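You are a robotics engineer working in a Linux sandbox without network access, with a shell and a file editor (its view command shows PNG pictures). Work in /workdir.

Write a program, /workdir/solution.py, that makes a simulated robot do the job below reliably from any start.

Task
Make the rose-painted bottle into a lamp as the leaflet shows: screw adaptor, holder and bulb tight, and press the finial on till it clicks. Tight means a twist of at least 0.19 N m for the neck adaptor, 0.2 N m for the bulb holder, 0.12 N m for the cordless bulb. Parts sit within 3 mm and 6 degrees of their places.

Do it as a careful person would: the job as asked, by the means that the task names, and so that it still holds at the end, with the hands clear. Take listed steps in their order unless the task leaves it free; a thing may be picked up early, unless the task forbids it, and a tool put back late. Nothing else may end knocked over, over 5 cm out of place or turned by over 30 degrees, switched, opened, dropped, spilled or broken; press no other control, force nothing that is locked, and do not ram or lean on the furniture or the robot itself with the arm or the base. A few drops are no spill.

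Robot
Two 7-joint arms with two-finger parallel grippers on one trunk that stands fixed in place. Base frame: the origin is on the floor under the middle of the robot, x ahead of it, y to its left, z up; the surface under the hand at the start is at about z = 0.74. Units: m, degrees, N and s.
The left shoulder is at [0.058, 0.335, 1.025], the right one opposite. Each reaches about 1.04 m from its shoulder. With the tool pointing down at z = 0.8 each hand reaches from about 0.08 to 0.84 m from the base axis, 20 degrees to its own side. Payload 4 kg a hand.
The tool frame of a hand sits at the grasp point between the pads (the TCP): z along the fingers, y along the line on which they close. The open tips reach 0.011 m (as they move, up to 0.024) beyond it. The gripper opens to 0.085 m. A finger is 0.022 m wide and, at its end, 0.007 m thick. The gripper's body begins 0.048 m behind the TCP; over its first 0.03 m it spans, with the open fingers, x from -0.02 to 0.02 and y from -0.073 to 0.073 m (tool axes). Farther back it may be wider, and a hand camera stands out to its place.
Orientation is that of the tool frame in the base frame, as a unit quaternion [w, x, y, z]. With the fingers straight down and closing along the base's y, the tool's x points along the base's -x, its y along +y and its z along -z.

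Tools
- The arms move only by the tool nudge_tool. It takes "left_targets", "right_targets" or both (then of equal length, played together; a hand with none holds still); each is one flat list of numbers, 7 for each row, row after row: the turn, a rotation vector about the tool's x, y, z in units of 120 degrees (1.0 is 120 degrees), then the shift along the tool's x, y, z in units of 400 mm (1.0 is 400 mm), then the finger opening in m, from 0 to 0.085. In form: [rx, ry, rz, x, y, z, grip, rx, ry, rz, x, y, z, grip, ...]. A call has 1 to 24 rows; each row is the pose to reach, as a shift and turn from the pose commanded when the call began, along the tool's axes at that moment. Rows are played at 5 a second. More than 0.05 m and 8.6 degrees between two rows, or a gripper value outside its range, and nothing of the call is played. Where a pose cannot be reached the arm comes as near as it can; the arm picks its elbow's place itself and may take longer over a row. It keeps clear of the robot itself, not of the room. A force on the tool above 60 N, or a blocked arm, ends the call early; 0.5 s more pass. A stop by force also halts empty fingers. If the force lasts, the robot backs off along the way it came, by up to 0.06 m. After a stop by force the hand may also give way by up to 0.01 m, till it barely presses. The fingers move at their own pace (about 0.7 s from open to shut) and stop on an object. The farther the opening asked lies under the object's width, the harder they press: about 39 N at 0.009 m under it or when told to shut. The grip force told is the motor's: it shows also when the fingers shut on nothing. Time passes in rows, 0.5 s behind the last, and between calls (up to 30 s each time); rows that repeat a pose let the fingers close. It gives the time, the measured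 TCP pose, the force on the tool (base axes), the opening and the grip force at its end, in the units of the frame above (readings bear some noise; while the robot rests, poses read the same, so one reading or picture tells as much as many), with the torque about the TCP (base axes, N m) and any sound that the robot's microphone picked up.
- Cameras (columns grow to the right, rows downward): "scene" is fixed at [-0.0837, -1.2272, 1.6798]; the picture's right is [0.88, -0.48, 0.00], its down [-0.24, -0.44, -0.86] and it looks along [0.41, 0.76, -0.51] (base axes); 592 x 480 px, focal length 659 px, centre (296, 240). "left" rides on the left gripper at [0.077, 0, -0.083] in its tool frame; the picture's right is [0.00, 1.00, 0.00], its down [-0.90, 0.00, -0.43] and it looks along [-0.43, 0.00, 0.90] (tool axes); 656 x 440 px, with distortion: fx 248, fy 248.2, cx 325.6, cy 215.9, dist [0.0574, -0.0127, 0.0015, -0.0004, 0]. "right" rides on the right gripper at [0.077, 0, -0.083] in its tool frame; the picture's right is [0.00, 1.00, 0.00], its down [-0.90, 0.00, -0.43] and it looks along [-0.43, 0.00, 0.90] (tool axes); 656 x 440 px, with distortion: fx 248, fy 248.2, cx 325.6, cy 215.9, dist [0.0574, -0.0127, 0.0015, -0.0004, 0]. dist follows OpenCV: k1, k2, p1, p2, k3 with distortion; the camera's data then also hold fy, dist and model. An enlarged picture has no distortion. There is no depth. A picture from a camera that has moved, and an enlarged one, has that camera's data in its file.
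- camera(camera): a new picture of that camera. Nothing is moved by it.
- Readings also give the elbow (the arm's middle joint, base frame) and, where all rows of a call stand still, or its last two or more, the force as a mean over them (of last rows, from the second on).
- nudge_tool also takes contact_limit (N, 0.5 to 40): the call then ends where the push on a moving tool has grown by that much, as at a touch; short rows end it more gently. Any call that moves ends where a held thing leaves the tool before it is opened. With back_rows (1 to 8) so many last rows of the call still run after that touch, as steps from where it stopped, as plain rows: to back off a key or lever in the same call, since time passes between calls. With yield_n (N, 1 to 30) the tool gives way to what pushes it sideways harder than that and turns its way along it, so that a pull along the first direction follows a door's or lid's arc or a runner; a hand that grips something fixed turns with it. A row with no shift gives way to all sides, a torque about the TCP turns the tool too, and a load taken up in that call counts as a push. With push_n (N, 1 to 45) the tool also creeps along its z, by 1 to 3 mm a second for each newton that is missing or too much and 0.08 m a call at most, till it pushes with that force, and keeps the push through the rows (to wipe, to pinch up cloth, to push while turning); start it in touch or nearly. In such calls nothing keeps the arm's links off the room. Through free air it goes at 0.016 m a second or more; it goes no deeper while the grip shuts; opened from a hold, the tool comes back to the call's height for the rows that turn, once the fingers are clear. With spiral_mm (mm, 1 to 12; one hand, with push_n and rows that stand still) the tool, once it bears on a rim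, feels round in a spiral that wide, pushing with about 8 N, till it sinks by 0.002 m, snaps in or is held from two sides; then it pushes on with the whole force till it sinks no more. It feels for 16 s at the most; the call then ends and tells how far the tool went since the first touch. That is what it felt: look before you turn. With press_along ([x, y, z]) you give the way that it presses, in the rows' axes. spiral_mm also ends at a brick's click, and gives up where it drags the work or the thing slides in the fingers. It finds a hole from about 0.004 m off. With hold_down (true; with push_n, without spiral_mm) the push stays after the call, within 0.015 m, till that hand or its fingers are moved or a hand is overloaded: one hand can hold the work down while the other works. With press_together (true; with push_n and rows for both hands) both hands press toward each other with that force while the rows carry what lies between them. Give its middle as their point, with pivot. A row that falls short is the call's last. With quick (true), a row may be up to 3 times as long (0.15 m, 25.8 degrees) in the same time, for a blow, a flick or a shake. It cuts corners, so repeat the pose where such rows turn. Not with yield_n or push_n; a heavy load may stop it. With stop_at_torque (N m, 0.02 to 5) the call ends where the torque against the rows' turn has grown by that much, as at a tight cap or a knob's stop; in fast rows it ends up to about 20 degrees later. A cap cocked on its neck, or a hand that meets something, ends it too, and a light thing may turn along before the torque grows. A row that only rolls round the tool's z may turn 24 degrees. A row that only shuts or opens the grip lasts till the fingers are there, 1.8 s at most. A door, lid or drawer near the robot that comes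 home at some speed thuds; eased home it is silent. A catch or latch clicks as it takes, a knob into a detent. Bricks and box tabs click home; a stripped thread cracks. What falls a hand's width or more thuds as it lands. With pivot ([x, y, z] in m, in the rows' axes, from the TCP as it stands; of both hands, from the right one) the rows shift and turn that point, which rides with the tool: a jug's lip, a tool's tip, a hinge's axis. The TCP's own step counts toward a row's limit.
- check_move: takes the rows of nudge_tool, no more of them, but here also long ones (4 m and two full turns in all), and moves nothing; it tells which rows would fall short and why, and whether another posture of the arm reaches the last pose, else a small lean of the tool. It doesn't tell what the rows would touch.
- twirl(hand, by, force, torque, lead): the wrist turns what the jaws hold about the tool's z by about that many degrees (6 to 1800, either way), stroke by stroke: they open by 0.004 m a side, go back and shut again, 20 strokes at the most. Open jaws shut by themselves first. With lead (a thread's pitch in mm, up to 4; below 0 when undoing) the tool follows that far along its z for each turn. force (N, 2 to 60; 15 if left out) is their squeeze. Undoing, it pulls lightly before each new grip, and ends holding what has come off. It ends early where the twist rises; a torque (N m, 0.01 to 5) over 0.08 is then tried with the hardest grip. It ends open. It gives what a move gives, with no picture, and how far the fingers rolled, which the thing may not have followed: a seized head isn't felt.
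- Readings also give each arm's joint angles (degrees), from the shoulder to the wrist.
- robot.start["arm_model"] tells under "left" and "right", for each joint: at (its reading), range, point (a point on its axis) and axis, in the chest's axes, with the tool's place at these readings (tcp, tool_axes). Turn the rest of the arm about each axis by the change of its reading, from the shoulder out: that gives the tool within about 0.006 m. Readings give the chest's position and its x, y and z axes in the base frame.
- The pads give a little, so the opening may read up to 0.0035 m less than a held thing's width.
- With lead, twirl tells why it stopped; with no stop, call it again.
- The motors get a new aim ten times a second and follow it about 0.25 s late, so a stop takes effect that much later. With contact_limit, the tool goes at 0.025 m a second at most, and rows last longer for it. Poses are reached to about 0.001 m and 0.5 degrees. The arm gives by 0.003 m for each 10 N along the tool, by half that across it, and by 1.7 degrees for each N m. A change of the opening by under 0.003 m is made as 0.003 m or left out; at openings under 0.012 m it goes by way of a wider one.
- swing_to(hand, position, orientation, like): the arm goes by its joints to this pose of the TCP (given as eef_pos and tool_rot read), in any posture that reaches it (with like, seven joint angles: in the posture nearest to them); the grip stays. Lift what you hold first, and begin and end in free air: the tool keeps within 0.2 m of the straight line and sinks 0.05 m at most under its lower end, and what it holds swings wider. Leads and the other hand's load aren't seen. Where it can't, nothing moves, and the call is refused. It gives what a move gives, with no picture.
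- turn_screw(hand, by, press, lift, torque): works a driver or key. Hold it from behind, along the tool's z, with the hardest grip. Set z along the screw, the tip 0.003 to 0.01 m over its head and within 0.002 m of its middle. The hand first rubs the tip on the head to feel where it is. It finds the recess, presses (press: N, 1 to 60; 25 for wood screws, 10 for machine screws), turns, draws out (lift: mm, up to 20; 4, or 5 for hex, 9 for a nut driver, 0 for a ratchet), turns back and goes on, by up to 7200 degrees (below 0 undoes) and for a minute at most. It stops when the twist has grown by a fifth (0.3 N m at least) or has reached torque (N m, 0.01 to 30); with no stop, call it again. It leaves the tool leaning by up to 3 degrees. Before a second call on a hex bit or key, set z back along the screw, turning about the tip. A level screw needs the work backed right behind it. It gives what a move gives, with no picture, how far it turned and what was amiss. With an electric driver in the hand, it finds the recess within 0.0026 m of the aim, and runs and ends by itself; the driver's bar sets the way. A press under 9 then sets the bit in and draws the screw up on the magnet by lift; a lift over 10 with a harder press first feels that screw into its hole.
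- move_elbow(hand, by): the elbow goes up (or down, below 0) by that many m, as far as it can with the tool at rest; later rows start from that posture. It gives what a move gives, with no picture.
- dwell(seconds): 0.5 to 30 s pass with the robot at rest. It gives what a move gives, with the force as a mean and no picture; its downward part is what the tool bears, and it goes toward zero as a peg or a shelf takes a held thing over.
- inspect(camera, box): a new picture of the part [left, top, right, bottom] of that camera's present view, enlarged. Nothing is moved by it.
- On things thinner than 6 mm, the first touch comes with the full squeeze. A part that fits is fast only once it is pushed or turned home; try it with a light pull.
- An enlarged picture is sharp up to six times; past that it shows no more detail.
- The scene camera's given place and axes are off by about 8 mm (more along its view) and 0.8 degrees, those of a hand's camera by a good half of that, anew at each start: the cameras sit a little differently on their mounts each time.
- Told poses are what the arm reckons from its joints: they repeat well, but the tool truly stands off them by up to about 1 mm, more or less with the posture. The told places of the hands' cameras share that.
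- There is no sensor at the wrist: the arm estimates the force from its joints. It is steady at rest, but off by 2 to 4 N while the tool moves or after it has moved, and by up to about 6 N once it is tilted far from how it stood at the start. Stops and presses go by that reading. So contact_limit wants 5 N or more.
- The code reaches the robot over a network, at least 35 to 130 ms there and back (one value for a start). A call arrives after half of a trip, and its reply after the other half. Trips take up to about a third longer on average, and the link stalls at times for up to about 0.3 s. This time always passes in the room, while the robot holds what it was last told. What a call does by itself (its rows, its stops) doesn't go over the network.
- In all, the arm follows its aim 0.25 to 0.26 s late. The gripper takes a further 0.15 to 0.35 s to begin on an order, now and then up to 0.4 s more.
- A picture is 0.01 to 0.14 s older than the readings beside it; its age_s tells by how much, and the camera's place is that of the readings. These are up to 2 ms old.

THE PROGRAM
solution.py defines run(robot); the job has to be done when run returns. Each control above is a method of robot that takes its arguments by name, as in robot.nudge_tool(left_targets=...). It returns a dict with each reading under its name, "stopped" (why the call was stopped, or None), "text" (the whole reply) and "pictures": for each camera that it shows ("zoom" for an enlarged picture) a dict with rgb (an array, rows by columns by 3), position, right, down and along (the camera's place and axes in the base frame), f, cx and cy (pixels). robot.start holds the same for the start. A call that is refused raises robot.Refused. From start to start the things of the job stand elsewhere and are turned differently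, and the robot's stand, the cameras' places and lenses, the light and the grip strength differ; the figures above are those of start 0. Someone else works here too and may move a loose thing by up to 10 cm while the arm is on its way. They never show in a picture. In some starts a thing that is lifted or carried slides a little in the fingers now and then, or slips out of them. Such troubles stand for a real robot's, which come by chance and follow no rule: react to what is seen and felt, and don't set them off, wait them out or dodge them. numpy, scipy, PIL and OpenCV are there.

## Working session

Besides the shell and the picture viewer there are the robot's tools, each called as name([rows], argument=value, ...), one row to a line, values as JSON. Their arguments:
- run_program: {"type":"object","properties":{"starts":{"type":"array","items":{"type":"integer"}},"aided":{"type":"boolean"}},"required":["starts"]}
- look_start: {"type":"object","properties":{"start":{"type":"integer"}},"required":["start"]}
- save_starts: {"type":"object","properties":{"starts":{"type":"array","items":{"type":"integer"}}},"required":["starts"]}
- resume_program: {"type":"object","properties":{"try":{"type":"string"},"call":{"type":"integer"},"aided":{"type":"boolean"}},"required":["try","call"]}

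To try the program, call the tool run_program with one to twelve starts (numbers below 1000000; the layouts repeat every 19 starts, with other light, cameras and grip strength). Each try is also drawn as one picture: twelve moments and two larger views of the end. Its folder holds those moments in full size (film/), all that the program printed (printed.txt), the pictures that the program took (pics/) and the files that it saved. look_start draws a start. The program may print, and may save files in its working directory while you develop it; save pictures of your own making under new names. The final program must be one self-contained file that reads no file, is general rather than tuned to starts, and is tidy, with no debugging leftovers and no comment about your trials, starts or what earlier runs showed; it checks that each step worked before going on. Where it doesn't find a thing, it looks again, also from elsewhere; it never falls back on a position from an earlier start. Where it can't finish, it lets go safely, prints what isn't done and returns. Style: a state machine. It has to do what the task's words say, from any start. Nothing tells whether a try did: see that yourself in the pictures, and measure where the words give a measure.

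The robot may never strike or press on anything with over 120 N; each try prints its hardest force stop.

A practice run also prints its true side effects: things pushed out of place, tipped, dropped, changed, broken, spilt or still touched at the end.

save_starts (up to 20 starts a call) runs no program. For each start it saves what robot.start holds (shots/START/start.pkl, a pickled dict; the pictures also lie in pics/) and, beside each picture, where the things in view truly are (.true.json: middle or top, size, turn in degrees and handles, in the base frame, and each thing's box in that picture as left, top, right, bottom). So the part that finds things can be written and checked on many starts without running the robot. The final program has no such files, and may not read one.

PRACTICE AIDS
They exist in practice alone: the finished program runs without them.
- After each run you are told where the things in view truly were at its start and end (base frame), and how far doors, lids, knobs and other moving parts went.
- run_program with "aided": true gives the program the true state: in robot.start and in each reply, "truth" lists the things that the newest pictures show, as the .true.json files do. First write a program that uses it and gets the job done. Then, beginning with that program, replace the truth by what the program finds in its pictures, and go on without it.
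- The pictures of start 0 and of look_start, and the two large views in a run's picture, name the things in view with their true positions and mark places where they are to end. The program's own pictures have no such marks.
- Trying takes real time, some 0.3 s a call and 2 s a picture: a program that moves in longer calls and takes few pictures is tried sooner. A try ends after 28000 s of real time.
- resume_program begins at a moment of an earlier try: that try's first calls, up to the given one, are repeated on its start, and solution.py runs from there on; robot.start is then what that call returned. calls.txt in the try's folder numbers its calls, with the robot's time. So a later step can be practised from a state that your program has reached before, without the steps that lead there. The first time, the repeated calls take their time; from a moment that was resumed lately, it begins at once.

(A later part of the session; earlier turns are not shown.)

```bash
cd /workdir; cat src/h_arm.py src/i_plan.py; cat dev/build.py; cat dev/ref.py
```

```text
# ---------------------------------------------------------------- the arms

class Trouble(Exception):
    """A step went wrong."""


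class Lost(Trouble):
    """A part is not where it was."""

    def __init__(self, part):
        super().__init__(f'the {part.kind.name} is not where it was')
        self.part = part


class Arm:
    """One arm with its hand and camera: readings, straight moves, pictures, and free paths through the air."""
    SWIVELS, FLIPS = np.radians(np.arange(-100, 101, 20)), np.array([1.0, -1.0])
    SIDE_RAYS = np.array([0.25 * unit(heading(a) - 0.55 * UP) for a in range(0, 360, 15)])
    MARGIN = 0.025

    def __init__(self, robot, name, world):
        self.robot, self.name, self.world, self.other = robot, name, world, None
        self.side = 1 if name == 'left' else -1
        self.chain = Chain(robot.start['arm_model'][name], np.array(robot.start['chest position']))
        self.lens = robot.start['pictures'][name]
        self.mount, self.wood, self.bias = MOUNT, (0, 0), np.zeros(3)
        self.asked, self.grip, self.part, self.hold, self.failures = WIDE, None, None, None, 0
        self.random = np.random.default_rng(0)
        self.read(robot.start)

    def read(self, reply):
        position, turn, self.q, self.opening, self.force, self.moment = (np.array(reply[f'{self.name}_{key}'], float) for key in (
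            'eef_pos', 'tool_rot', 'joint angles', 'opening', 'ft_force', 'moment'))
        self.pose = pose(position + self.bias, Rotation.from_quat(np.roll(turn, -1)).as_matrix())

    def call(self, control, **arguments):
        reply = getattr(self.robot, control)(**arguments)
        self.read(reply)
        self.other.read(reply)
        self.world.sounds += str(reply.get('heard', ''))
        return reply

    def failure(self, what):
        """A trouble of this arm's own, which makes another posture or the other arm the likelier choice."""
        self.failures += 1
        return Trouble(f'the {self.name} arm {what}')

    def heed(self, stopped=None):
        if self.dropped():
            raise Trouble('it slipped out of the hand')
        if stopped:
            raise self.failure(f'was stopped: {stopped}')

    # Straight moves

    def play(self, rows, base, **options):
        """Plays tool poses as rows from the base pose; returns why the call was stopped, if it was."""
        steps = [np.r_[rotvec(D[:3, :3]) / 120, D[:3, 3] / 0.4, self.asked] for D in inv(base) @ np.array(rows)]
        return self.call('nudge_tool', **{f'{self.name}_targets': np.concatenate(steps).round(6).tolist()}, **options)['stopped']

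    def slide(self, goal, row=0.03, **options):
        """Moves the tool along a straight line in rows of at most this length; returns why it was stopped, if it was."""
        distance, turn = apart(self.pose, goal)
        count = int(max(distance / row, turn / 7)) + 1
        rows = [between(self.pose, goal, k / count) for k in range(count + 1)]
        for k in range(0, count, 24):
            stopped = self.play(rows[k + 1:k + 25], rows[k], **options)
            if stopped:
                return stopped
        return None

    def move(self, goal, within=3 * MM, row=0.03):
        """Moves the tool through free air, and corrects what is left over."""
        for _ in range(4):
            self.heed(self.slide(goal, row))
            distance, turn = apart(self.pose, goal)
            if distance < within and turn < 0.3 + within / MM / 2:
                return
        if distance > within + 2 * MM or turn > 3:
            raise self.failure('falls short')

    def feel(self, goal, row=5 * MM, limit=6):
        """Moves the tool till it touches something; returns how far it is short of the goal."""
        way, free, short = unit(goal[:3, 3] - self.pose[:3, 3]), self.force, np.inf
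        for _ in range(3):
            stopped = self.slide(goal, row, contact_limit=limit)
            before, short = short, float((goal[:3, 3] - self.pose[:3, 3]) @ way)
            self.heed()
            if not stopped or min(short, before - short) < MM or (free - self.force) @ way > limit / 2:
                break
        return short

    # The hand

    def set_opening(self, opening):
        self.asked = opening
        self.play([self.pose], self.pose)

    def pinches(self):
        """Whether the shut fingers stand as far apart as the grasp is wide."""
        return -min(8 * MM, 0.7 * self.grip.width) < self.opening - self.grip.width < 3 * MM

    def dropped(self):
        return self.part is not None and not self.pinches()

    def take(self, grip, tool):
        """Comes down the tool's axis to a grasp and shuts the hand."""
        self.travel(tool @ along(-min(grip.stand_off, apart(self.pose, tool)[0])), self.q)
        self.grip = grip
        if self.feel(tool) > 2 * MM:
            raise Trouble('the hand meets something')
        if apart(self.pose, tool)[0] > 0.4 * MM:
            self.slide(tool)
        self.set_opening(0.0)
        print('grasp', self.opening / MM, self.force)
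        if not self.pinches():
            raise Trouble('the grasp missed')

    def let_go(self):
        """Opens the hand and draws it back from its grasp."""
        grip, self.grip, self.part = self.grip, None, None
        self.set_opening(grip.opening)
        self.slide(self.pose @ along(-grip.stand_off), row=0.015)

    # Pictures

    def shoot(self, box):
        """An enlarged picture, once the arm has come to rest; its camera's data give the tool's pose more finely than the readings."""
        self.call('dwell', seconds=0.5)
        picture = self.robot.inspect(camera=self.name, box=[int(edge) for edge in box])['pictures']['zoom']
        axes = Rotation.from_matrix(np.c_[picture['right'], picture['down'], picture['along']]).as_matrix()
        tool = pose(picture['position'], axes) @ inv(MOUNT)
        self.bias, self.pose = self.bias + tool[:3, 3] - self.pose[:3, 3], tool
        return picture

    def frame(self, points):
        """The box of the camera's picture that holds the points (tool frame)."""
        local = apply(inv(MOUNT), points)
        pixels = self.lens['f'] * local[:, :2] / np.maximum(local[:, 2:], 0.03) + (self.lens['cx'], self.lens['cy'])
        size = np.array(self.lens['rgb'].shape[1::-1])
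        half = np.clip(np.ptp(pixels, axis=0) / 2 + 18, 37, size / 2)
        middle = np.clip((pixels.min(0) + pixels.max(0)) / 2, half, size - half)
        return np.r_[middle - half, middle + half]

    def own(self):
        """The solids of the hand and of what it holds, in the tool frame."""
        if self.part is None:
            return hand_solids(self.asked)
        return hand_solids(self.opening) + self.part.kind.at(self.hold)

    def look(self, points=None):
        """A view of the points, or a wide view."""
        picture = self.shoot((106, 0, 546, 298) if points is None else self.frame(apply(inv(self.pose), points)))
        return View(picture, self.pose @ self.mount, moved(self.own(), self.pose), self.wood)

    def look_at_load(self):
        """A view, in the tool frame, of the part in the hand."""
        picture = self.shoot(self.frame(apply(self.hold, self.part.kind.skin)))
        return View(picture, self.mount, hand_solids(self.opening), self.wood)

    # Clearance

    def balls(self):
        """Balls (x, y, z, radius) that fill the hand and what it holds, in the tool frame."""
        if self.part is None:
            return hand_balls(self.asked)
        return np.concatenate([hand_balls(self.opening), self.part.kind.balls(self.hold)])

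    def body(self):
        """The arm as an obstacle: its fixed column, its links and its hand."""
        balls, links = self.balls(), (self.chain.column, self.chain.forward(self.q)[1])
        links = [Balls(np.c_[points, np.full(len(points), LINK_RADIUS)]) for points in links]
        return placed(links, np.eye(4)) + [(Balls(balls[balls[:, 3] > 4 * MM]), self.pose)]

    def room(self, centres, radii, shy=True, without=()):
        """The clearance of balls from things and, with a wider berth, from the other arm: all of it if shy, else its column."""
        room = np.minimum(self.world.room(centres, without), self.world.clutter(centres) + 0.01)
        return np.minimum(room, clearance(self.other.body()[:None if shy else 1], centres, 0.13) - 0.02) - radii

    def arm_room(self, T, links, shy=True):
        """The clearance of the links from things, and of wrist and hand from the arm's own column and upper arm."""
        hand = apply(T, [(0, 0, -0.02), (0, 0, -0.1), (0.06, 0, -0.11), (0, 0, -0.19)])
        near = np.concatenate([np.broadcast_to(self.chain.column, links.shape[:-2] + (5, 3)), links[..., :4, :]], -2)
        own = norm(np.concatenate([hand, links[..., 9:, :]], -2)[..., None, :] - near[..., None, :, :]).min((-1, -2)) - 2 * LINK_RADIUS
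        return np.minimum(own, self.room(links, LINK_RADIUS, shy).min(-1))

    def posture_room(self, q):
        (T, links), balls = self.chain.forward(q), self.balls()
        return np.minimum(self.arm_room(T, links), self.room(apply(T, balls[:, :3]), balls[:, 3]).min(-1))

    # Postures and paths

    def postures(self, paths, shy=True, haste=0.4):
        """For each short path of tool poses (paths, poses, 4, 4): the best posture for its first pose, and that one's cost."""
        q, room = self.chain.inverse(paths[:, None, None], self.SWIVELS[:, None, None], self.FLIPS[:, None])
        room = np.where(np.abs(q - q[..., :1, :]).max((-1, -2)) < 75, room.min(-1), -1)
        bent = np.abs(q[..., [1, 5]]).min((-1, -2))
        q = q[..., 0, :]
        cost = np.where(room > 2, 2 * ramp(-room, -25, 0) ** 2 + 0.5 * ramp(-bent, -25, 0) + haste * np.abs(q - self.q).max(-1) / 90
                        + 0.3 * (self.SWIVELS[:, None] - 0.4 * self.side) ** 2, np.inf)
        able = np.isfinite(cost)
        if able.any():
            gap = self.arm_room(*self.chain.forward(q[able]), shy)
            cost[able] += np.where(gap > -0.02, 4 * ramp(-gap, -0.04, 0.02) ** 2, np.inf)
            cost[able] += self.failures * self.random.uniform(0.7, 2, len(paths))[able.nonzero()[0]]
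        cost, q = cost.reshape(len(paths), -1), q.reshape(len(paths), -1, 7)
        return q[np.arange(len(paths)), cost.argmin(1)], cost.min(1)

    def reaches(self, tools, q):
        """Which tool poses the arm reaches by a short move from a posture."""
        swivel, flip = self.chain.manner(q)
        found, room = self.chain.inverse(tools[..., None, :, :], swivel + np.array([-0.2, 0, 0.2]), flip)
        return ((room > 3) & (np.abs(found - q).max(-1) < 60)).any(-1)

    def route(self, goal, margin=MARGIN):
        """Postures from the present one to the goal, with free straight joint moves between them; if need be, with less margin."""
        ends = np.array([self.q, goal])
        nodes = [ends]
        for q in ends:
            T = self.chain.forward(q)[0]
            retreats = (np.zeros(3), -0.08 * T[:3, 2], 0.1 * unit(flat(self.chain.shoulder - T[:3, 3])))
            rises = np.array([h * UP + back for h in (0, 0.05, 0.12, 0.25) for back in retreats][1:])
            raised, room = self.chain.inverse(shifted(T, rises), *self.chain.manner(q))
            nodes.append(raised[room > 2])
        spread = np.array([25, 20, 20, 20, 25, 25, 25]) * self.random.normal(size=(150, 7)) * self.random.uniform(0.5, 1.8, (150, 1))
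        between_ends = self.q + self.random.uniform(0, 1, (150, 1)) * (goal - self.q) + spread - (0, 12, 0, 0, 0, 0, 0)
        nodes = np.concatenate(nodes + [between_ends.clip(self.chain.low + 5, self.chain.high - 5)])
        end_room = self.posture_room(ends)

        def free(q):
            slack = end_room[:, None] - 3 * MM + 0.6 * MM * np.maximum(np.abs(q - ends[:, None])[..., :6].max(-1) - 3, 0)
            return self.posture_room(q) >= np.minimum(margin, slack.min(0))

        nodes = nodes[free(nodes)]
        lengths = cdist(nodes, nodes, 'chebyshev') + 0.3 * cdist(nodes, nodes) + 20
        checked = set()
        for _ in range(400):
            before = dijkstra(lengths, indices=0, return_predecessors=True)[1]
            if before[1] < 0:
                break
            path = [1]
            while path[0]:
                path.insert(0, before[path[0]])
            for a, b in zip(path, path[1:]):
                if (a, b) not in checked and not free(np.linspace(nodes[a], nodes[b], 2 + int(np.abs(nodes[a] - nodes[b]).max() / 2))).all():
                    lengths[a, b] = lengths[b, a] = np.inf
                    break
                checked.add((a, b))
            else:
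                return nodes[path]
        if margin < 6 * MM:
            raise self.failure('finds no free way')
        return self.route(goal, margin - 5 * MM)

    def pieces(self, start, end):
        """A straight joint move, cut so that the tool keeps close to a straight line in each piece."""
        line = self.chain.forward(np.linspace(start, end, 11))[0][:, :3, 3]
        if norm(line - np.linspace(line[0], line[-1], 11)).max() < 0.1 and line[:, 2].min() > line[[0, -1], 2].min() - 0.025:
            return [end]
        return self.pieces(start, (start + end) / 2) + self.pieces((start + end) / 2, end)

    def travel(self, goal, like):
        """Goes round all obstacles to a tool pose, in the manner of a posture."""
        q, room = self.chain.inverse(goal, *self.chain.manner(like))
        q = q if room > 1 else like
        line = np.array([between(self.pose, goal, share) for share in np.linspace(0, 1, 9)])
        balls = self.balls()
        if np.abs(q - self.q).max() < 45:
            room = self.room(apply(line, balls[:, :3]), balls[:, 3]).min(-1)
            if self.reaches(line, self.q).all() and room.min() > min(room[0] - MM, room[-1] - MM, self.MARGIN):
                return self.move(goal)
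        route = self.route(q)
        stops = [stop for a, b in zip(route, route[1:]) for stop in self.pieces(a, b)]
        for stop in stops:
            self.swing(stop, goal if stop is stops[-1] else None)

    def swing(self, q, T=None):
        """Goes by the joints to a posture, or to a tool pose near it; in two halves if the whole is refused."""
        T = self.chain.forward(q)[0] if T is None else T
        try:
            stopped = self.call('swing_to', hand=self.name, position=(T[:3, 3] - self.bias).tolist(), like=q.tolist(),
                                orientation=np.roll(Rotation.from_matrix(T[:3, :3]).as_quat(), 1).tolist())['stopped']
        except self.robot.Refused:
            if np.abs(q - self.q).max() < 25:
                return self.move(T)
            self.swing((self.q + q) / 2)
            return self.swing(q, T)
        self.heed(stopped)

    def go_to_best(self, tools, costs=0):
        """Travels to the most convenient of several tool poses."""
        balls = self.balls()
        q, cost = self.postures(tools[:, None])
        room = self.room(apply(tools, balls[:, :3]), balls[:, 3]).min(-1)
        cost = cost + costs + np.where(room > 0.01, 5 * ramp(-room, -2 * self.MARGIN, 0), np.inf)
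        if not np.isfinite(cost.min()):
            raise self.failure('cannot reach there')
        self.travel(tools[cost.argmin()], q[cost.argmin()])

    def park(self, aside=0.52):
        """Takes the arm out of the other one's way."""
        place = np.array([0.33, aside * self.side, 1.1])
        if norm(self.pose[:3, 3] - place) > 0.05:
            self.go_to_best(np.array([pose(place, rot(UP, yaw) @ DOWN) for yaw in range(0, 360, 20)]))

    def face(self, point, rays, costs):
        """Brings the camera to where its wide view has a point in the middle, at the end of one of the rays."""
        sight, spins = unit(MOUNT[:3, :3] @ (0, -0.25, 1)), [rot(UP, yaw) @ DOWN for yaw in range(0, 360, 30)]
        tools = [pose(point - ray, align(R @ sight, ray) @ R) @ pose(-MOUNT[:3, 3]) for ray in rays for R in spins]
        self.go_to_best(np.array(tools), np.repeat(costs, len(spins)))

    def overlook(self, point, height):
        """A wide view of the table round a point, from about this far above it."""
        ways = list(itertools.product((0, 0.1), (-15, 0, 15, 30, 45)))
        out = unit(flat(point - self.chain.shoulder))
        self.face(point, [(height + higher) * (np.tan(np.radians(lean)) * out - UP) for higher, lean in ways],
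                  [(lean / 25) ** 2 + 30 * higher for higher, lean in ways])
        return self.look()

    def side_views(self, points):
        """Two views of the points from the side, at about a right angle to each other."""
        middle, rays, views = points.mean(0), self.SIDE_RAYS, []
        for _ in range(2):
            alike = sum(unit(flat(rays)) @ unit(flat(middle - view.camera[:3, 3])) for view in views)
            self.face(middle, rays, np.zeros(len(rays)) + 8 * alike ** 2)
            views.append(self.look(points))
        return views
# ---------------------------------------------------------------- grasps

ROUND, SQUARE, TWO_WAYS = range(0, 360, 15), range(0, 360, 90), (0, 180)
ANY_TILT = range(-165, 181, 15)
STAND_OFF, LIFT, HOVER = 0.04, 0.06, 0.012


class Grip:
    """Ways to pinch a part at a point (mm): the width there, the opening to come with, how far the fingertips may go past
    the point, and the tool's tilts and yaws in the part's frame. A tilt above 0 puts the camera on top."""

    def __init__(self, kind, point, width, opening, bites, tilts=ANY_TILT, yaws=ROUND, stand_off=STAND_OFF):
        self.kind, self.point, self.width, self.opening = kind, np.array(point) * MM, width * MM, opening * MM
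        self.bites, self.tilts, self.yaws, self.stand_off = bites, tilts, yaws, stand_off

    def choices(self):
        """Tool poses in the part's frame (yaws, choices, 4, 4), and the cost and the tilt of each choice."""
        tools, costs, tilts = [], [], []
        for tilt, bite, aside in itertools.product(self.tilts, self.bites, (0, -4, 4)):
            R = rot(Y, tilt) @ DOWN
            tool = pose(self.point - R @ (aside * MM, 0, tip(self.width) - bite * MM), R)
            balls = np.concatenate([hand_balls(self.opening), hand_balls(self.width)[PAD_BALLS:]])
            path = pose(R=rot(UP, self.yaws[0])) @ np.array([tool @ along(-back) for back in (0, 0.015, 0.03)])
            if (clearance(self.kind.body, apply(path, balls[:, :3])) - balls[:, 3]).min() > 1.5 * MM:
                tools.append(tool)
                costs.append(1.5 * (1 - bite / max(self.bites)) ** 2 + 0.1 * abs(aside))
                tilts.append(tilt)
        return np.array([pose(R=rot(UP, yaw)) @ np.array(tools) for yaw in self.yaws]), np.array(costs), np.array(tilts)


GRIPS = [
    Grip(BOTTLE, (0, 0, 142), 26.5, 50, (18,), range(-30, 46, 15)),
    Grip(BOTTLE, (0, 0, 62), 58, 85, (12, 17, 22), (45, 60, 75, 90, 105, -60, -75, -90)),
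    Grip(ADAPTOR, (0, 0, 8.5), 35, 49, (5, 8, 11)),
    Grip(DISH, (0, 0, 5.5), 42, 54, (2, 3, 4.3)),
    Grip(BLACK_BEAD, (0, 0, 6.5), 29, 41, (2.5, 4, 5.3)),
    Grip(WHITE_BEAD, (0, 0, 6.5), 29, 41, (2.5, 4, 5.3)),
    Grip(BASE, (0, 36.25, 13), 9.5, 22, (3, 5, 7.5), yaws=SQUARE),
    Grip(BASE, (0, -36.25, 13), 9.5, 22, (3, 5, 7.5), yaws=SQUARE),
    Grip(HOLDER, (0, 0, 26), 30, 42, (4, 7, 10)),
    Grip(BULB, (0, 0, 35.3), 35, 48, (5, 8, 11)),
    Grip(PANEL, (0, 0, 79), 3, 17, (8, 12), yaws=(90, 270)),
    Grip(PANEL, (0, 0, 60), 64, 78, (0.7,), (90,), yaws=TWO_WAYS),
    Grip(ROOF, (0, 0, 28), 22, 36, (3, 5, 7.5)),
    Grip(FINIAL, (0, 0, 16), 20, 32, (2.5, 4, 6, 8)),
]


def hand_cost(world, tools, grip, without=()):
    """The cost of coming to each tool pose with the open hand and closing it there: 0 with ample room, infinite with none."""
    wide, shut = hand_balls(grip.opening), hand_balls(grip.width)[:PAD_BALLS]
    balls = np.concatenate([shut, wide] + [wide[PAD_BALLS - 8:] - (0, 0, back, 0) for back in (0.02, 0.04)])
    behind = np.maximum(tip(grip.width) - np.r_[shut[:, 2], wide[:, 2], np.tile(wide[PAD_BALLS - 8:, 2], 2)], 0)
    cost = np.full(len(tools), np.inf)
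    able = (world.room(apply(tools, shut[:, :3]), without) - shut[:, 3]).min(-1, initial=1) > 0.6 * MM
    centres = apply(tools[able], balls[:, :3])
    tight = (world.room(centres, without) - balls[:, 3] - 0.02 * behind).min(-1, initial=1)
    ample = ((world.room(centres + 5 * MM * UP, without) - balls[:, 3]) / (5 * MM + 0.1 * behind)).min(-1, initial=1)
    clutter = (world.clutter(centres) - balls[:, 3]).min(-1, initial=1)
    cost[able] = np.where(tight > 0.5 * MM, 4 * (1 - ample) ** 2 + 40 * np.maximum(0.01 - clutter, 0), np.inf)
    return cost


def place_costs(arm, grip, tools, rise, shy=False, haste=0.0, without=()):
    """For tool poses at which a part sits in its place: the posture at the given height over it, and the cost."""
    cost = hand_cost(arm.world, tools, grip, without) + 0.3 * (angle(tools[:, :3, 2], -UP) / 45) ** 2 + 1.5 * np.maximum(-tools[:, 2, 0], 0)
    q, able = np.zeros((len(tools), 7)), np.isfinite(cost)
    if able.any():
        paths = np.stack([shifted(tools[able], (rise + 0.01) * UP), tools[able], tools[able] @ along(-STAND_OFF)], 1)
        q[able], effort = arm.postures(paths, shy, haste)
        cost[able] += effort
        if shy:
            balls = hand_balls(grip.opening)
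            room = (clearance(arm.other.body(), apply(paths, balls[:, :3]), 0.13) - balls[:, 3]).min((-1, -2))
            cost[able] += np.where(room > 0.02, 4 * ramp(-room, -0.06, -0.02), np.inf)
    return q, cost


Way = collections.namedtuple('Way', 'cost arm grip tool q')


def best_way(arms, part, seats, rise, haste=0.3, avoid=()):
    """The best arm and grasp (tool pose in the part's frame) to take a part and bring it to one of its seats."""
    world, best = arms[0].world, Way(np.inf, *[None] * 4)
    gap = world.room(apply(part.pose, part.kind.skin), [part]).min()
    rested = shifted(part.pose, -np.clip(gap, -3 * MM, 3 * MM) * UP * (gap > -0.015))
    for grip in (grip for grip in GRIPS if grip.kind is part.kind):
        tools, costs, tilts = grip.choices
        picks = rested @ tools
        lean = angle(picks[..., :3, 2], -UP)
        cost = np.where(lean < 62, costs + 0.6 * (lean / 45) ** 2, np.inf)
        for failed in avoid:
            cost += 2 * (angle(picks[..., :3, 0], failed[:3, 0]) < 25)
        able = np.isfinite(cost)
        cost[able] += hand_cost(world, picks[able], grip, [part])
        able = np.isfinite(cost).any(0)
        some = seats[::1 + len(seats) // 8, None] @ tools[0, able]
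        cost[:, able] += 0.5 * hand_cost(world, some.reshape(-1, 4, 4), grip, [part]).reshape(some.shape[:2]).min(0)
        short = [(yaw, np.flatnonzero(tilts == tilt)[cost[yaw, tilts == tilt].argmin()]) for yaw in range(len(tools)) for tilt in set(tilts)]
        short = sorted((k for k in short if np.isfinite(cost[k])), key=lambda k: cost[k])[:120]
        for arm in arms if short else ():
            at = np.array([picks[k] for k in short])
            q, effort = arm.postures(np.stack([at @ along(-STAND_OFF), at, shifted(at, LIFT * UP)], 1), False, haste)
            placing = {}
            for n in np.argsort(effort + [cost[k] for k in short]):
                k = short[n]
                if effort[n] + cost[k] < best.cost:
                    if k[1] not in placing:
                        placing[k[1]] = place_costs(arm, grip, seats @ tools[0, k[1]], rise)[1].min()
                    if effort[n] + cost[k] + placing[k[1]] < best.cost:
                        best = Way(effort[n] + cost[k] + placing[k[1]], arm, grip, tools[k], q[n])
    return best


def vantages(arm, base, like, points, others):
    """Two tool poses near the base pose that show the points well and from different sides, the nearer one last."""
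    shifts = grid((0.06, 0.06, 0.03), 0.03) + 0.03 * UP
    tools, balls = shifted(base, shifts), arm.balls()

    def room(poses):
        return arm.room(apply(poses, balls[:, :3]), balls[:, 3]).min(-1)

    least = min(room(base) - MM, 0.015)
    local = apply(np.linalg.inv(tools), points)
    sight = apply(inv(arm.mount), local)
    seen = (np.abs(sight[..., :2]) < sight[..., 2:] * (1.0, 0.75)).all(-1)
    seen &= ~hidden(arm.own(), local.reshape(-1, 3), arm.mount[:3, 3]).reshape(seen.shape)
    eyes = (tools @ arm.mount)[:, :3, 3]
    worth = np.array([(mask & ~hidden(others, points, eye)).mean() for mask, eye in zip(seen, eyes)])
    able = arm.reaches(tools, like) & (np.minimum(room(tools), room(shifted(base, shifts / 2))) > least) | (norm(shifts) == 0)
    worth = worth / max(worth.max(), 0.1) + arm.random.uniform(0, 0.05, len(worth))
    last = np.where(able, worth - 4 * norm(shifts), -9).argmax()
    able &= room(shifted(base, (shifts + shifts[last]) / 2)) > least
    parallax = angle(eyes - points.mean(0), eyes[last] - points.mean(0))
    first = np.where(able, worth * (0.4 + 0.6 * ramp(parallax, 0, 25)) - 1.5 * norm(shifts), -9).argmax()
    return tools[[first, last]]
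"""build.py [final] [snap=PATH] [x=FILE] [stop=INDEX,STATE] [set=CODE]"""
import sys,glob,base64
a=dict((x.split('=',1)+[''])[:2] for x in sys.argv[1:])
s='\n\n'.join(open(f).read().rstrip('\n')+'\n' for f in sorted(glob.glob('/workdir/src/*.py')))
if 'final' not in a:
    s+=open('/workdir/dev/z_dev.py').read()
    if 'snap' in a:
        f=glob.glob(a['snap']); assert len(f)==1,f
        s+=f"\nSNAP=pickle.loads(zlib.decompress(base64.b64decode({base64.b64encode(open(f[0],'rb').read())!r})))\n"; print(f[0])
    else: s+='\nSNAP=None\n'
    if 'x' in a: s+=open(a['x']).read()
    if 'stop' in a: i,n=a['stop'].split(','); s+=f"\nSTOP_AT=({i},{n!r})\n"
    if 'set' in a: s+='\n'+a['set']+'\n'
open('/workdir/solution.py','w').write(s); compile(s,'solution.py','exec'); print(len(s.split('\n')),'lines')
exec(open('/workdir/dev/prof.py').read())
def pk(run,name):
    d=pickle.load(open(glob.glob(f'/workdir/runs/{run}*/{name}.pkl')[0],'rb')); V=[]
    for rgb,f,c,cam,wood in d['views']:
        v=View(dict(rgb=rgb,f=f,cx=c[0]+.5,cy=c[1]+.5),cam,hand_solids(d['opening']) if 'opening' in d else (),wood); V.append(v)
    return d,V
import zlib
def snap(run,pat): return pickle.loads(zlib.decompress(open(sorted(glob.glob(f'/workdir/runs/{run}*/{pat}'))[0],'rb').read()))
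def raw(run,k,hand,S=None):
    S=S or snap(run,'s*.snap'); a=S['arms'][hand=='left']
    p=loadpic(sorted(glob.glob(f'/workdir/runs/{run}*/pics/*zoom.png'))[k][:-4]); return View(p,told(p)@inv(MOUNT)@a['mount'],(),a['wood'])
class Fake:
    Refused=KeyError
    def __init__(s,start): s.start=start
ALL=GRIPS+[s.thread.grip for s in STEPS if s.thread]+[STEADY_GRIP]+PRESS_GRIPS+SHIFT_GRIPS
def restore(job,d):
    W=job.world
    if 'helper' in d:
        for i,a in enumerate(d['arms']): a['asked']=a['grip']; a['grip']=d['grip']+(d['grip']>10) if a['part'] is not None else None
        for p,v in zip(W.parts,d['parts']):
            if v['pose'] is not None and p.kind in(PANEL,BASE): v['pose']=v['pose']@pose(R=rot(UP,90))
        d['parts'][-1]['mounted']=True; d['missing']=None
    vars(job).update(d['plain']); job.arm=job.arms[d['arm'] or 0]; W.board=d['board']; job.missing=None if d['missing'] is None else W.parts[d['missing']]
    solid=np.arange(W.CELLS[2])<d['heights'][...,None]; W.field=(ndimage.distance_transform_edt(~solid)-ndimage.distance_transform_edt(solid))*W.STEP
    for p,v in zip(W.parts,d['parts']): vars(p).update(v)
    for a,v in zip(job.arms,d['arms']): vars(a).update(v); a.part=None if v['part'] is None else W.parts[v['part']]; a.grip=None if v['grip'] is None else ALL[v['grip']]
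def job_of(run,pat):
    d=snap(run,pat); job=Job(Fake(d['start'])); restore(job,d); return job
def callview(run,call,job=None,hand=None):
    """the View of inspect call number `call`"""
    F=sorted(glob.glob(f'/workdir/runs/{run}*/pics/*_zoom.png'),key=lambda f:int(os.path.basename(f).split('_')[0])); I=inspects(run,0,9999); p=loadpic(F[I.index(call)-len(I)][:-4])
    snaps=sorted(glob.glob(f'/workdir/runs/{run}*/s*.snap')); job=job or job_of(run,os.path.basename([s for s in snaps if int(os.path.basename(s)[1:5])<call][-1]))
    tool=told(p)@inv(MOUNT); a=job.arms[(hand or p['camera'])=='left'] if (hand or 'camera' in p) else job.arm
    return View(p,tool@a.mount,moved(a.own(),tool),a.wood)
def inspects(run,a,b): return [int(l.split()[0]) for l in open(glob.glob(f'/workdir/runs/{run}*/calls.txt')[0]) if 'inspect' in l and a<=int(l.split()[0])<=b]
```

```bash
cd /workdir; cat src/a_math.py src/b_solids.py src/c_parts.py src/f_chain.py
```

```text
"""Builds the bottle lamp of the leaflet with two arms.

A state machine runs the leaflet's steps in order. Every part is found by fitting its model to the
edges in pictures from the hand cameras; every step is checked, and done again where it failed.
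Poses are 4 x 4 matrices in the base frame; lengths are in metres, outlines of parts in millimetres.
"""
import collections
import contextlib
import functools
import itertools

import cv2
import numpy as np
from scipy import ndimage
from scipy.sparse.csgraph import dijkstra
from scipy.spatial.distance import cdist
from scipy.spatial.transform import Rotation

MM = 0.001
X, Y, UP = np.eye(3)
DOWN = np.diag([-1.0, 1.0, -1.0])


# ---------------------------------------------------------------- geometry

def norm(v):
    return np.linalg.norm(v, axis=-1)


def unit(v):
    v = np.asarray(v, float)
    return v / np.maximum(norm(v), 1e-12)[..., None]


def rot(axis, degrees):
    return Rotation.from_rotvec(np.radians(degrees) * unit(axis)).as_matrix()


def rotvec(R):
    return Rotation.from_matrix(R).as_rotvec(degrees=True)


def turns(k, a):
    """Rotations about coordinate axis k by the angles a (radians, any shape)."""
    i, j = (k + 1) % 3, (k + 2) % 3
    R = np.zeros(np.shape(a) + (3, 3))
    R[..., k, k] = 1
    R[..., i, i] = R[..., j, j] = np.cos(a)
    R[..., j, i] = np.sin(a)
    R[..., i, j] = -np.sin(a)
    return R


def angle(a, b):
    return np.degrees(np.arccos(np.clip((unit(a) * unit(b)).sum(-1), -1, 1)))


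def align(a, b):
    """The shortest rotation that takes direction a to direction b."""
    axis = np.cross(a, b)
    return rot(axis if norm(axis) > 1e-9 else np.cross(a, [0.6, 0.8, 0.01]), angle(a, b))


def heading(degrees):
    return np.array([np.cos(np.radians(degrees)), np.sin(np.radians(degrees)), 0.0])


def bearing(v):
    return np.degrees(np.arctan2(v[1], v[0]))


def flat(v):
    return np.asarray(v) * [1.0, 1.0, 0.0]


def pose(p=(0, 0, 0), R=np.eye(3)):
    T = np.eye(4)
    T[:3, :3], T[:3, 3] = R, p
    return T


def inv(T):
    return pose(-T[:3, :3].T @ T[:3, 3], T[:3, :3].T)


def apply(T, points):
    """Points moved by a pose, or by each pose of a stack."""
    origin = T[:3, 3] if T.ndim == 2 else T[..., None, :3, 3]
    return np.asarray(points) @ np.swapaxes(T[..., :3, :3], -1, -2) + origin


def shifted(T, by):
    """Poses after a shift in the base frame; stacks of either broadcast."""
    T = T + np.zeros(np.shape(by)[:-1] + (1, 1))
    T[..., :3, 3] += by
    return T


def turned(T, R, about):
    """Pose T after the rotation R about a point."""
    return pose(about + R @ (T[:3, 3] - about), R @ T[:3, :3])


def along(z):
    return pose((0, 0, z))


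def levelled(T):
    """Pose T, spun about its own z till its y is level."""
    y = np.cross(UP, T[:3, 2])
    return T if norm(y) < 0.02 else pose(T[:3, 3], np.c_[np.cross(unit(y), T[:3, 2]), unit(y), T[:3, 2]])


def between(A, B, share):
    w = rotvec(A[:3, :3].T @ B[:3, :3])
    return pose(A[:3, 3] + share * (B[:3, 3] - A[:3, 3]), A[:3, :3] @ rot(w, share * norm(w)))


def ramp(value, low, high):
    return np.clip((value - low) / (high - low), 0, 1)


def grid(reach, step):
    """Shifts (n, 3) within the reach along each axis, a step apart."""
    axes = [np.arange(-np.floor(r / s), np.floor(r / s) + 1) * s for r, s in zip(np.broadcast_to(reach, 3), np.broadcast_to(step, 3))]
    return np.stack(np.meshgrid(*axes), -1).reshape(-1, 3)


def apart(A, B):
    """Distance (m) and angle (degrees) between two poses."""
    return norm(A[:3, 3] - B[:3, 3]), norm(rotvec(A[:3, :3].T @ B[:3, :3]))


# ---------------------------------------------------------------- solids

class Box:
    """A box between two corners (mm)."""

    def __init__(self, low, high):
        self.low, self.high = np.minimum(low, high) * MM, np.maximum(low, high) * MM

    def distance(self, points):
        d = np.maximum(self.low - points, points - self.high)
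        return norm(np.maximum(d, 0)) + np.minimum(d.max(-1), 0)

    def skin(self):
        """Points on the surface."""
        return np.array(list(itertools.product(*(np.linspace(a, b, 2 + int((b - a) / 0.016)) for a, b in zip(self.low, self.high)))))

    def crossing(self, points, eye, inset):
        """From where to where, as shares of the way to the eye, each sight line runs through the bounds."""
        step = eye - points
        step = np.where(np.abs(step) < 1e-9, 1e-9, step)
        a, b = (self.low + inset - points) / step, (self.high - inset - points) / step
        return np.maximum(np.minimum(a, b).max(-1), 0), np.minimum(np.maximum(a, b).min(-1), 1)

    def hides(self, points, eye):
        first, last = self.crossing(points, eye, 0.1 * MM)
        return last > first

    def edges(self, eye):
        """The edges seen from the eye: both ends, the outward direction, and whether they bound the outline."""
        ends, found = (self.low, self.high), []
        for k, si, sj in itertools.product(range(3), (0, 1), (0, 1)):
            i, j = (k + 1) % 3, (k + 2) % 3
            a, out = self.low.copy(), np.zeros(3)
            a[i], a[j], out[i], out[j] = ends[si][i], ends[sj][j], 2 * si - 1, 2 * sj - 1
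            b = a.copy()
            b[k] = self.high[k]
            front = out * (eye - a) > 0
            if front.any():
                found.append((a, b, out, front.sum() == 1))
        return [np.array(column) for column in zip(*found)]


class Lathe(Box):
    """A round (or with four sides, square) solid about z, from a closed outline of radius and height (mm)
    that runs outward at the bottom and inward at the top."""
    CELL, PAD = 0.25, 8.0

    def __init__(self, outline, sides=40):
        outline = np.array(outline, float)
        self.square = sides == 4
        reach, bottom, top = outline[:, 0].max(), outline[:, 1].min(), outline[:, 1].max()
        super().__init__((-reach, -reach, bottom), (reach, reach, top))
        self.floor = bottom - self.PAD
        cells = (outline - (0, self.floor)) / self.CELL
        cells[outline[:, 0] == 0, 0] = -4
        inside = np.zeros((int((top - self.floor + self.PAD) / self.CELL), int((reach + self.PAD) / self.CELL)), np.uint8)
        cv2.fillPoly(inside, [np.round(cells * 16).astype(np.int32)], 1, shift=4)
        outer, inner = (cv2.distanceTransform(m, cv2.DIST_L2, 5) for m in (1 - inside, inside))
        self.field = (outer - np.maximum(inner - 1, 0)) * self.CELL * MM

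        step = unit(np.roll(outline, -1, 0) - outline)
        a = (np.arange(sides) + 0.5) * 2 * np.pi / sides
        r = outline[:, :1] * MM * (np.sqrt(2) if self.square else 1.0)
        self.corners = np.stack(np.broadcast_arrays(r * np.cos(a), r * np.sin(a), outline[:, 1:] * MM), -1)
        a = a + np.pi / sides
        self.normals = np.stack(np.broadcast_arrays(step[:, 1:] * np.cos(a), step[:, 1:] * np.sin(a), -step[:, :1]), -1)
        self.sharp = (angle(step, np.roll(step, 1, 0)) > 48)[:, None], (step[:, 1:] != 0) & self.square
        self.real = (outline[:, :1] > 0), (outline[:, :1] + np.roll(outline[:, :1], -1, 0) > 0)

    def distance(self, points):
        r = np.abs(points[..., :2]).max(-1) if self.square else np.hypot(points[..., 0], points[..., 1])
        u, v = r / MM / self.CELL, (points[..., 2] / MM - self.floor) / self.CELL
        i, j = np.clip(v, 0, self.field.shape[0] - 1), np.minimum(u, self.field.shape[1] - 1)
        near = self.field[(i + 0.5).astype(int), (j + 0.5).astype(int)]
        beyond = np.hypot(v - i, u - j) * self.CELL * MM
        return np.where(beyond > 0, np.maximum(near + 0.7 * beyond, super().distance(points)), near)

    def skin(self):
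        rings = self.corners[:, ::self.corners.shape[1] // (4 if self.square else 10)]
        if self.square:
            rings = np.concatenate([rings + share * (np.roll(rings, 1, 1) - rings) for share in (0, 0.25, 0.5, 0.75)], 1)
        steps = [np.linspace(a, b, 1 + int(norm(b - a).max() / 0.012), endpoint=False) for a, b in zip(rings, np.roll(rings, -1, 0))]
        return np.unique(np.concatenate(steps).reshape(-1, 3).round(5), axis=0)

    def hides(self, points, eye):
        first, last = self.crossing(points, eye, 0.0)
        hidden = last > first
        share = first[hidden, None] + (last - first)[hidden, None] * np.linspace(0.02, 1, 32) ** 1.5
        start = points[hidden, None]
        hidden[hidden] = self.distance(start + share[..., None] * (eye - start)).min(-1, initial=1) < -0.3 * MM
        return hidden

    def edges(self, eye):
        front = ((eye - self.corners) * self.normals).sum(-1) > 0
        found = []
        for axis, sharp in enumerate(self.sharp):
            other = np.roll(front, 1, axis)
            keep = ((front != other) | (sharp & front)) & self.real[axis]
            found.append((self.corners[keep], np.roll(self.corners, -1, 1 - axis)[keep],
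                          (self.normals + np.roll(self.normals, 1, axis))[keep], (front != other)[keep]))
        return [np.concatenate(column) for column in zip(*found)]


class Balls:
    """A solid made of balls (x, y, z, radius), for clearance only."""

    def __init__(self, balls):
        self.centres, self.radii = balls[:, :3], balls[:, 3]
        self.low, self.high = (self.centres - self.radii[:, None]).min(0), (self.centres + self.radii[:, None]).max(0)

    def distance(self, points):
        return (cdist(points, self.centres) - self.radii).min(-1)


class Wire:
    """Straight edges (pairs of ends, mm) that are always in view and hide nothing."""

    def __init__(self, segments):
        self.ends = np.array(segments, float) * MM
        self.low, self.high = np.ones(3), -np.ones(3)

    def hides(self, points, eye):
        return np.zeros(len(points), bool)

    def edges(self, eye):
        a, b = self.ends[:, 0], self.ends[:, 1]
        return a, b, np.cross(b - a, eye - a), np.ones(len(a), bool)


def placed(solids, T):
    """A list of solids as (solid, pose) pairs."""
    return [(s, T) for s in solids]


def moved(body, T):
    return [(s, T @ S) for s, S in body]


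def hidden(body, points, eye):
    """Which points the (solid, pose) pairs hide from the eye."""
    out = np.zeros(len(points), bool)
    for solid, T in body:
        back = inv(T)
        out |= solid.hides(apply(back, points), apply(back, eye))
    return out


def clearance(body, points, far=0.1):
    """Distance of points (..., 3) from the nearest of the (solid, pose) pairs, or far if that is less."""
    shape, points = points.shape[:-1], points.reshape(-1, 3)
    out, low, high = np.full(len(points), far), points.min(0, initial=9), points.max(0, initial=-9)
    for solid, T in body:
        middle = apply(T, (solid.low + solid.high) / 2)
        if norm(middle - middle.clip(low, high)) < norm(solid.high - solid.low) / 2 + far:
            local = apply(inv(T), points)
            near = ((local > solid.low - far) & (local < solid.high + far)).all(-1)
            if near.any():
                out[near] = np.minimum(out[near], solid.distance(local[near]))
    return out.reshape(shape)
# ---------------------------------------------------------------- the kit and the hand

def circle(radius, z):
    points = [radius * heading(a) + z * UP for a in range(0, 361, 15)]
    return Wire(list(zip(points, points[1:])))


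class Kind:
    """A kind of part: its solids (z is up in the lamp, 0 its underside), colour and symmetry."""

    def __init__(self, name, colour, solids, sides=0):
        self.name, self.colour, self.sides = name, colour, sides
        self.body = placed(solids, np.eye(4))
        self.solids = [s for s in solids if isinstance(s, Box)]
        self.height = max(s.high[2] for s in self.solids)
        self.radius = max(s.high[1] for s in self.solids)
        self.middle = UP * self.height / 2
        self.skin = np.concatenate([s.skin for s in self.solids])

    def at(self, T):
        return moved(self.body, T)

    def balls(self, T):
        """Small balls (x, y, z, radius) over the surface of the part at a pose."""
        points = self.skin[np.unique((self.skin / 0.014).round(), axis=0, return_index=True)[1]]
        return np.c_[apply(T, points), np.full(len(points), 4.5 * MM)]


BEAD = [(5.5, 0), (8.5, 0), (12.3, 1.5), (14.25, 4), (14.5, 6.5), (14.25, 9), (12.3, 11.5), (8.5, 13), (5.5, 13)]
FOOT = Kind('foot', 'stone', [Lathe([(0, 0), (55, 0), (55, 24), (51, 28), (31.7, 28), (29.7, 26), (29.7, 12), (0, 12)], 64)])
BOTTLE = Kind('bottle', 'pink', [Lathe([
    (0, 0), (26.5, 0), (29, 2.7), (29, 84), (27.7, 92), (23.9, 100), (19.2, 108), (15.4, 116), (13, 124), (13.2, 143),
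    (13.7, 145), (13.7, 149), (12.7, 150), (10.4, 150), (10.4, 6), (0, 6)])])
ADAPTOR = Kind('neck adaptor', 'brass', [Lathe([
    (0, 14), (14.2, 14), (14.2, 0.7), (14.9, 0), (17.5, 0), (17.5, 16.3), (16.6, 17.2), (4.9, 17.2), (4.9, 78.2), (4, 80), (0, 80)])])
DISH = Kind('dish', 'brass', [Lathe([(5.5, 0), (9, 0), (21, 1.5), (21, 8.5), (5.5, 8.5)])])
BLACK_BEAD = Kind('black bead', 'black', [Lathe(BEAD)])
WHITE_BEAD = Kind('white bead', 'white', [Lathe(BEAD)])
BASE = Kind('shade base', 'black', [
    Lathe([(0, 0), (40.85, 0), (40.85, 17.5), (38, 17.5), (38, 3.5), (34.3, 3.5), (34.3, 16.5), (31.45, 16.5), (31.45, 3.5), (0, 3.5)], 4),
    *(Box((32.9 * x, 32.9 * y, 16), (40.85 * x, 40.85 * y, 17.7)) for x in (1, -1) for y in (1, -1)), circle(5.55, 3.6)], 4)
HOLDER = Kind('bulb holder', 'white', [Lathe([
    (0, 10), (5.2, 10), (5.2, 0), (12.9, 0), (14.9, 1.7), (14.9, 34), (7.4, 34), (7.4, 22), (0, 22)])])
BULB = Kind('bulb', 'white', [Lathe([
    (0, 0), (4, 0), (6.6, 2.5), (6.6, 15), (8.3, 15), (10.4, 20.5), (15.6, 28), (17.5, 35.3), (15.7, 42.5), (10.3, 48.6), (0, 50)])])
PANEL = Kind('panel', 'pink', [Box((-1.5, -32, 0), (1.5, 32, 88))], 2)
ROOF = Kind('roof', 'black', [Lathe([(0, 0), (29, 0), (33.5, 7), (44, 7), (44, 10), (12, 19.2), (0, 19.2)], 4),
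                              Lathe([(0, 19), (11, 19), (11, 33), (2.9, 33), (2.9, 40.2), (2.1, 41), (0, 41)])], 4)
FINIAL = Kind('finial', 'brass', [Lathe([
    (0, 8), (3, 8), (3, 0), (7.9, 0), (7.9, 9), (9.8, 13.2), (10, 18), (7, 23), (2.5, 24.9), (0, 25.2)])])

TABLE, BOARD_TOP = 0.740, 0.749
# The board, seen from its middle with x away from the robot: plate, panel rack, bulb stand and peg.
BOARD = [Box((-150, -357, -9), (150, 357, 0)), Box((-70, -352, 0), (70, -268, 29)),
         Box((-15, -225, 0), (15, -195, 18)), Box((-97, -208, 0), (-87, -198, 9))]
RACK = np.array([pose((x * MM, -0.310, 0.003)) for x in (-54, -18, 18, 54)])
RACK_MIDDLE = RACK[:, :3, 3].mean(0) + PANEL.middle

MOUNT = pose((0.0768, 0, -0.0824), Rotation.from_matrix([[0, -0.903, -0.4296], [1, 0, 0], [0, -0.4296, 0.903]]).as_matrix())
WIDE = 0.085


def tip(opening):
    """How far the fingertips reach beyond the TCP."""
    return np.sqrt(0.0575 ** 2 - (0.037 - (WIDE - opening) / 2) ** 2) - 0.033


def hand_edges(opening):
    """The edges of pads and palm that the hand's own camera sees."""
    t, h, found = tip(opening) / MM, opening / 2 / MM, []
    for side in (1, -1):
        found.append(np.array([
            [(-11, h, t - 35), (-11, h, t - 7)], [(-5, h, t), (5, h, t)], [(-10, h, t - 37.2), (9, h, t - 37.2)],
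            [(10.9, h + 1.4, t - 35), (10.9, h + 1.4, t - 6)], [(10.9, h + 6.5, t - 35), (10.9, h + 6.5, t - 6)],
            [(11, h + 2, t - 37.5), (11, h + 6, t - 37.5)], [(10.3, h + 1.5, t - 2.6), (10.3, h + 6, t - 2.6)],
            [(10, 8.9, -48.4), (10, 14.3, -48.4)], [(10, 2, -50), (10, 6.9, -48.65)], [(10, 15.35, -49), (10, 15.35, -52.4)],
        ]) * (1, side, 1))
    return placed([Wire(np.concatenate(found))], np.eye(4))


def hand_solids(opening):
    """Boxes that cover the hand as its own camera sees it."""
    t, h = tip(opening) / MM, opening / 2 / MM
    fingers = [Box((-11.6, side * (h - 0.5), t - 40), (11.6, side * (h + 14.5), t + 0.6)) for side in (1, -1)]
    knuckles = [Box((-21, side * (0.72 * h + 2), -75), (21, side * 80, t - 37)) for side in (1, -1)]
    return placed(fingers + knuckles + [Box((-21, -80, -75), (21, 80, -48))], np.eye(4))


def hand_balls(opening):
    """Balls (x, y, z, radius) that fill hand and wrist; the first PAD_BALLS are the pads."""
    t, h, balls = tip(opening) / MM, opening / 2 / MM, []
    balls += [(x, side * (h + 3.5), t - z, 3.5) for side in (1, -1) for x in (-7.5, 0, 7.5) for z in (3.5, 11, 21, 32)]
    balls += [(x, side * (h + y), t - 0.5, 0.5) for side in (1, -1) for x in (-10.5, 10.5) for y in (0.5, 6.5)]
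    for side in (1, -1):
        balls += [(x, side * (h + 9), t - z, 5) for x in (-3.5, 3.5) for z in (11, 21, 31)]
        balls += [(x, side * (h + 9), t - 46, 10) for x in (-11, 11)] + [(0, side * (h + 21), t - 51, 14)]
        balls += [(x, side * (h / 2 + 12), t / 2 - 64, 13) for x in (-9, 9)]
        balls += [(0, side * (h / 2 + 38), -58, 15), (0, side * 55, -78, 18), (0, side * 8, -58, 9.6), (0, side * 22, -92, 30)]
        balls += [(52, side * 24, -155, 28)]
    balls += [(0, 0, -100, 40), (83, 0, -97, 23), (58, 0, -115, 20), (-42, 0, -92, 20), (-42, 0, -115, 20)]
    balls += [(0, 0, -z, 52) for z in (150, 195, 240, 280)]
    return np.array(balls) * MM


PAD_BALLS = 32


# ---------------------------------------------------------------- kinematics

LINK_RADIUS = 0.055


class Chain:
    """Kinematics of one arm. Stretched upright, its joints turn about z, y, z, y, z, y, z."""
    AXES = (2, 1, 2, 1, 2, 1, 2)

    def __init__(self, model, chest):
        R, t, points, signs = np.eye(3), np.zeros(3), [], []
        for at, p, a, k in zip(model['at'], model['point'], model['axis'], self.AXES):
            points.append(R @ p + t)
            signs.append(np.sign((R @ a)[k]))
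            Q = rot(a, -at)
            R, t = R @ Q, R @ (p - Q @ p) + t
        self.points = np.array(points + [R @ model['tcp'] + t]) + chest
        self.signs = np.array(signs)
        self.tool = R @ np.array(model['tool_axes']).T
        self.low, self.high = np.array(model['range']).T
        self.shoulder = np.array([*self.points[0, :2], self.points[1, 2]])
        self.upper, self.fore, self.hand = np.diff(self.points[[1, 3, 5, 7], 2])
        self.column = self.shoulder - np.outer(np.linspace(0, 0.25, 5), UP)

    def forward(self, q):
        """For joint angles (..., 7; degrees): the tool's pose, and points along upper arm and forearm."""
        a = np.radians(q) * self.signs
        R, P = np.eye(3), [np.broadcast_to(self.points[0], a.shape[:-1] + (3,))]
        for i, k in enumerate(self.AXES):
            R = R @ turns(k, a[..., i])
            P.append(P[-1] + R @ (self.points[i + 1] - self.points[i]))
        T = shifted(np.eye(4), P[7])
        T[..., :3, :3] = R @ self.tool
        return T, np.stack([P[i] + share * (P[i + 2] - P[i]) for i in (1, 3) for share in (0.2, 0.4, 0.6, 0.8, 1)], -2)

    def _solve(self, wrist, R, swivel, flip):
        reach = wrist - self.shoulder
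        bend = np.arccos(np.clip((norm(reach) ** 2 - self.upper ** 2 - self.fore ** 2) / (2 * self.upper * self.fore), -1, 1))
        lift = np.arctan2(self.fore * np.sin(bend), self.upper + self.fore * np.cos(bend))[..., None]
        ahead = unit(reach)
        side = unit(np.cross(UP, ahead))
        out = np.cos(swivel)[..., None] * np.cross(ahead, side) + np.sin(swivel)[..., None] * side
        y, z = np.cross(out, ahead), np.cos(lift) * ahead + np.sin(lift) * out
        upper = np.stack([np.cross(y, z), y, z], -1)
        rest = np.swapaxes(upper @ turns(1, bend), -1, -2) @ R @ self.tool.T

        def euler(M, s):
            return [np.arctan2(s * M[..., 1, 2], s * M[..., 0, 2]), s * np.arccos(np.clip(M[..., 2, 2], -1, 1)),
                    np.arctan2(s * M[..., 2, 1], -s * M[..., 2, 0])]
        return np.degrees(np.stack(euler(upper, 1) + [bend] + euler(rest, flip), -1)) * self.signs

    def inverse(self, T, swivel, flip):
        """Joint angles for tool poses, the elbow's swivel (radians from straight up) and the wrist's side (1 or -1), and the
        room to the nearest joint limit (degrees; below 0 there is no solution). All arguments broadcast."""
        p, R = T[..., :3, 3], T[..., :3, :3]
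        shape = np.broadcast_shapes(p.shape[:-1], np.shape(swivel), np.shape(flip))
        wrist = np.broadcast_to(p - self.hand * R[..., 2], shape + (3,))
        for _ in range(3):
            q = self._solve(wrist, R, np.broadcast_to(swivel, shape), flip)
            miss = p - self.forward(q)[0][..., :3, 3]
            wrist = wrist + miss
        return q, np.where(norm(miss) < 0.003, np.minimum(q - self.low, self.high - q).min(-1), -1.0)

    def manner(self, q):
        """The elbow's swivel and the wrist's side in a posture."""
        a = np.radians(q) * self.signs
        upper = turns(2, a[0]) @ turns(1, a[1]) @ turns(2, a[2])
        ahead = unit(self.upper * upper[:, 2] + self.fore * (upper @ turns(1, a[3]))[:, 2])
        side = unit(np.cross(UP, ahead))
        return np.arctan2(upper[:, 2] @ side, upper[:, 2] @ np.cross(ahead, side)), np.copysign(1, a[5])
```

run_program(starts=[24], aided=true)

```text
start 24: the program ran to its end; ended at 70 s after 46 calls; force stops 0; side effects: lamp bottle is still touched; picture: runs/045_start24/film.png
truly, at the start (base frame, m): lamp foot middle [0.331, 0.035, 0.763], turned -41.0 degrees; lamp bottle middle [0.535, 0.202, 0.824], turned -81.0 degrees; brass dish middle [0.575, -0.075, 0.752], turned 87.0 degrees; wooden bead middle [0.373, 0.292, 0.755], turned 5.0 degrees; wooden bead middle [0.559, -0.195, 0.755], turned -70.0 degrees; wooden bead middle [0.323, 0.369, 0.755], turned 116.0 degrees; shade base middle [0.421, 0.206, 0.758], turned 75.0 degrees; shade panel middle [0.362, -0.27, 0.796], turned -91.0 degrees; shade panel middle [0.398, -0.271, 0.796], turned -91.0 degrees; shade panel middle [0.434, -0.271, 0.796], turned -91.0 degrees; shade panel middle [0.47, -0.272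, 0.796], turned -91.0 degrees; shade roof middle [0.458, 0.343, 0.769], turned -91.0 degrees; neck adaptor middle [0.511, -0.152, 0.762], turned -86.0 degrees; bulb holder middle [0.475, -0.05, 0.766], turned -29.0 degrees; cordless bulb middle [0.526, -0.315, 0.76], turned -124.0 degrees; finial middle [0.483, 0.084, 0.759], turned -93.0 degrees
truly, at the end (base frame, m): lamp foot middle [0.331, 0.035, 0.763], turned -41.0 degrees; lamp bottle middle [0.535, 0.202, 0.884], turned -81.0 degrees; brass dish middle [0.575, -0.075, 0.752], turned 87.0 degrees; wooden bead middle [0.373, 0.292, 0.755], turned 5.0 degrees; wooden bead middle [0.559, -0.195, 0.755], turned -70.0 degrees; wooden bead middle [0.323, 0.369, 0.755], turned 116.0 degrees; shade base middle [0.421, 0.206, 0.758], turned 75.0 degrees; shade panel middle [0.398, -0.271, 0.796], turned -91.0 degrees; shade panel middle [0.434, -0.271, 0.796], turned -91.0 degrees; shade roof middle [0.458, 0.343, 0.769], turned -91.0 degrees; neck adaptor middle [0.511, -0.152, 0.762], turned -86.0 degrees; bulb holder middle [0.475, -0.05, 0.766], turned -29.0 degrees; cordless bulb middle [0.526, -0.315, 0.76], turned -124.0 degrees; finial middle [0.483, 0.084, 0.759], turned -93.0 degrees; lamp board middle [0.422, 0.039, 0.759], turned -91.0 degrees; lamp leaflet middle [0.749, -0.02, 0.873], turned -89.0 degrees
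[46 70s] END index 0 real 70 wait 58 pics 13
```

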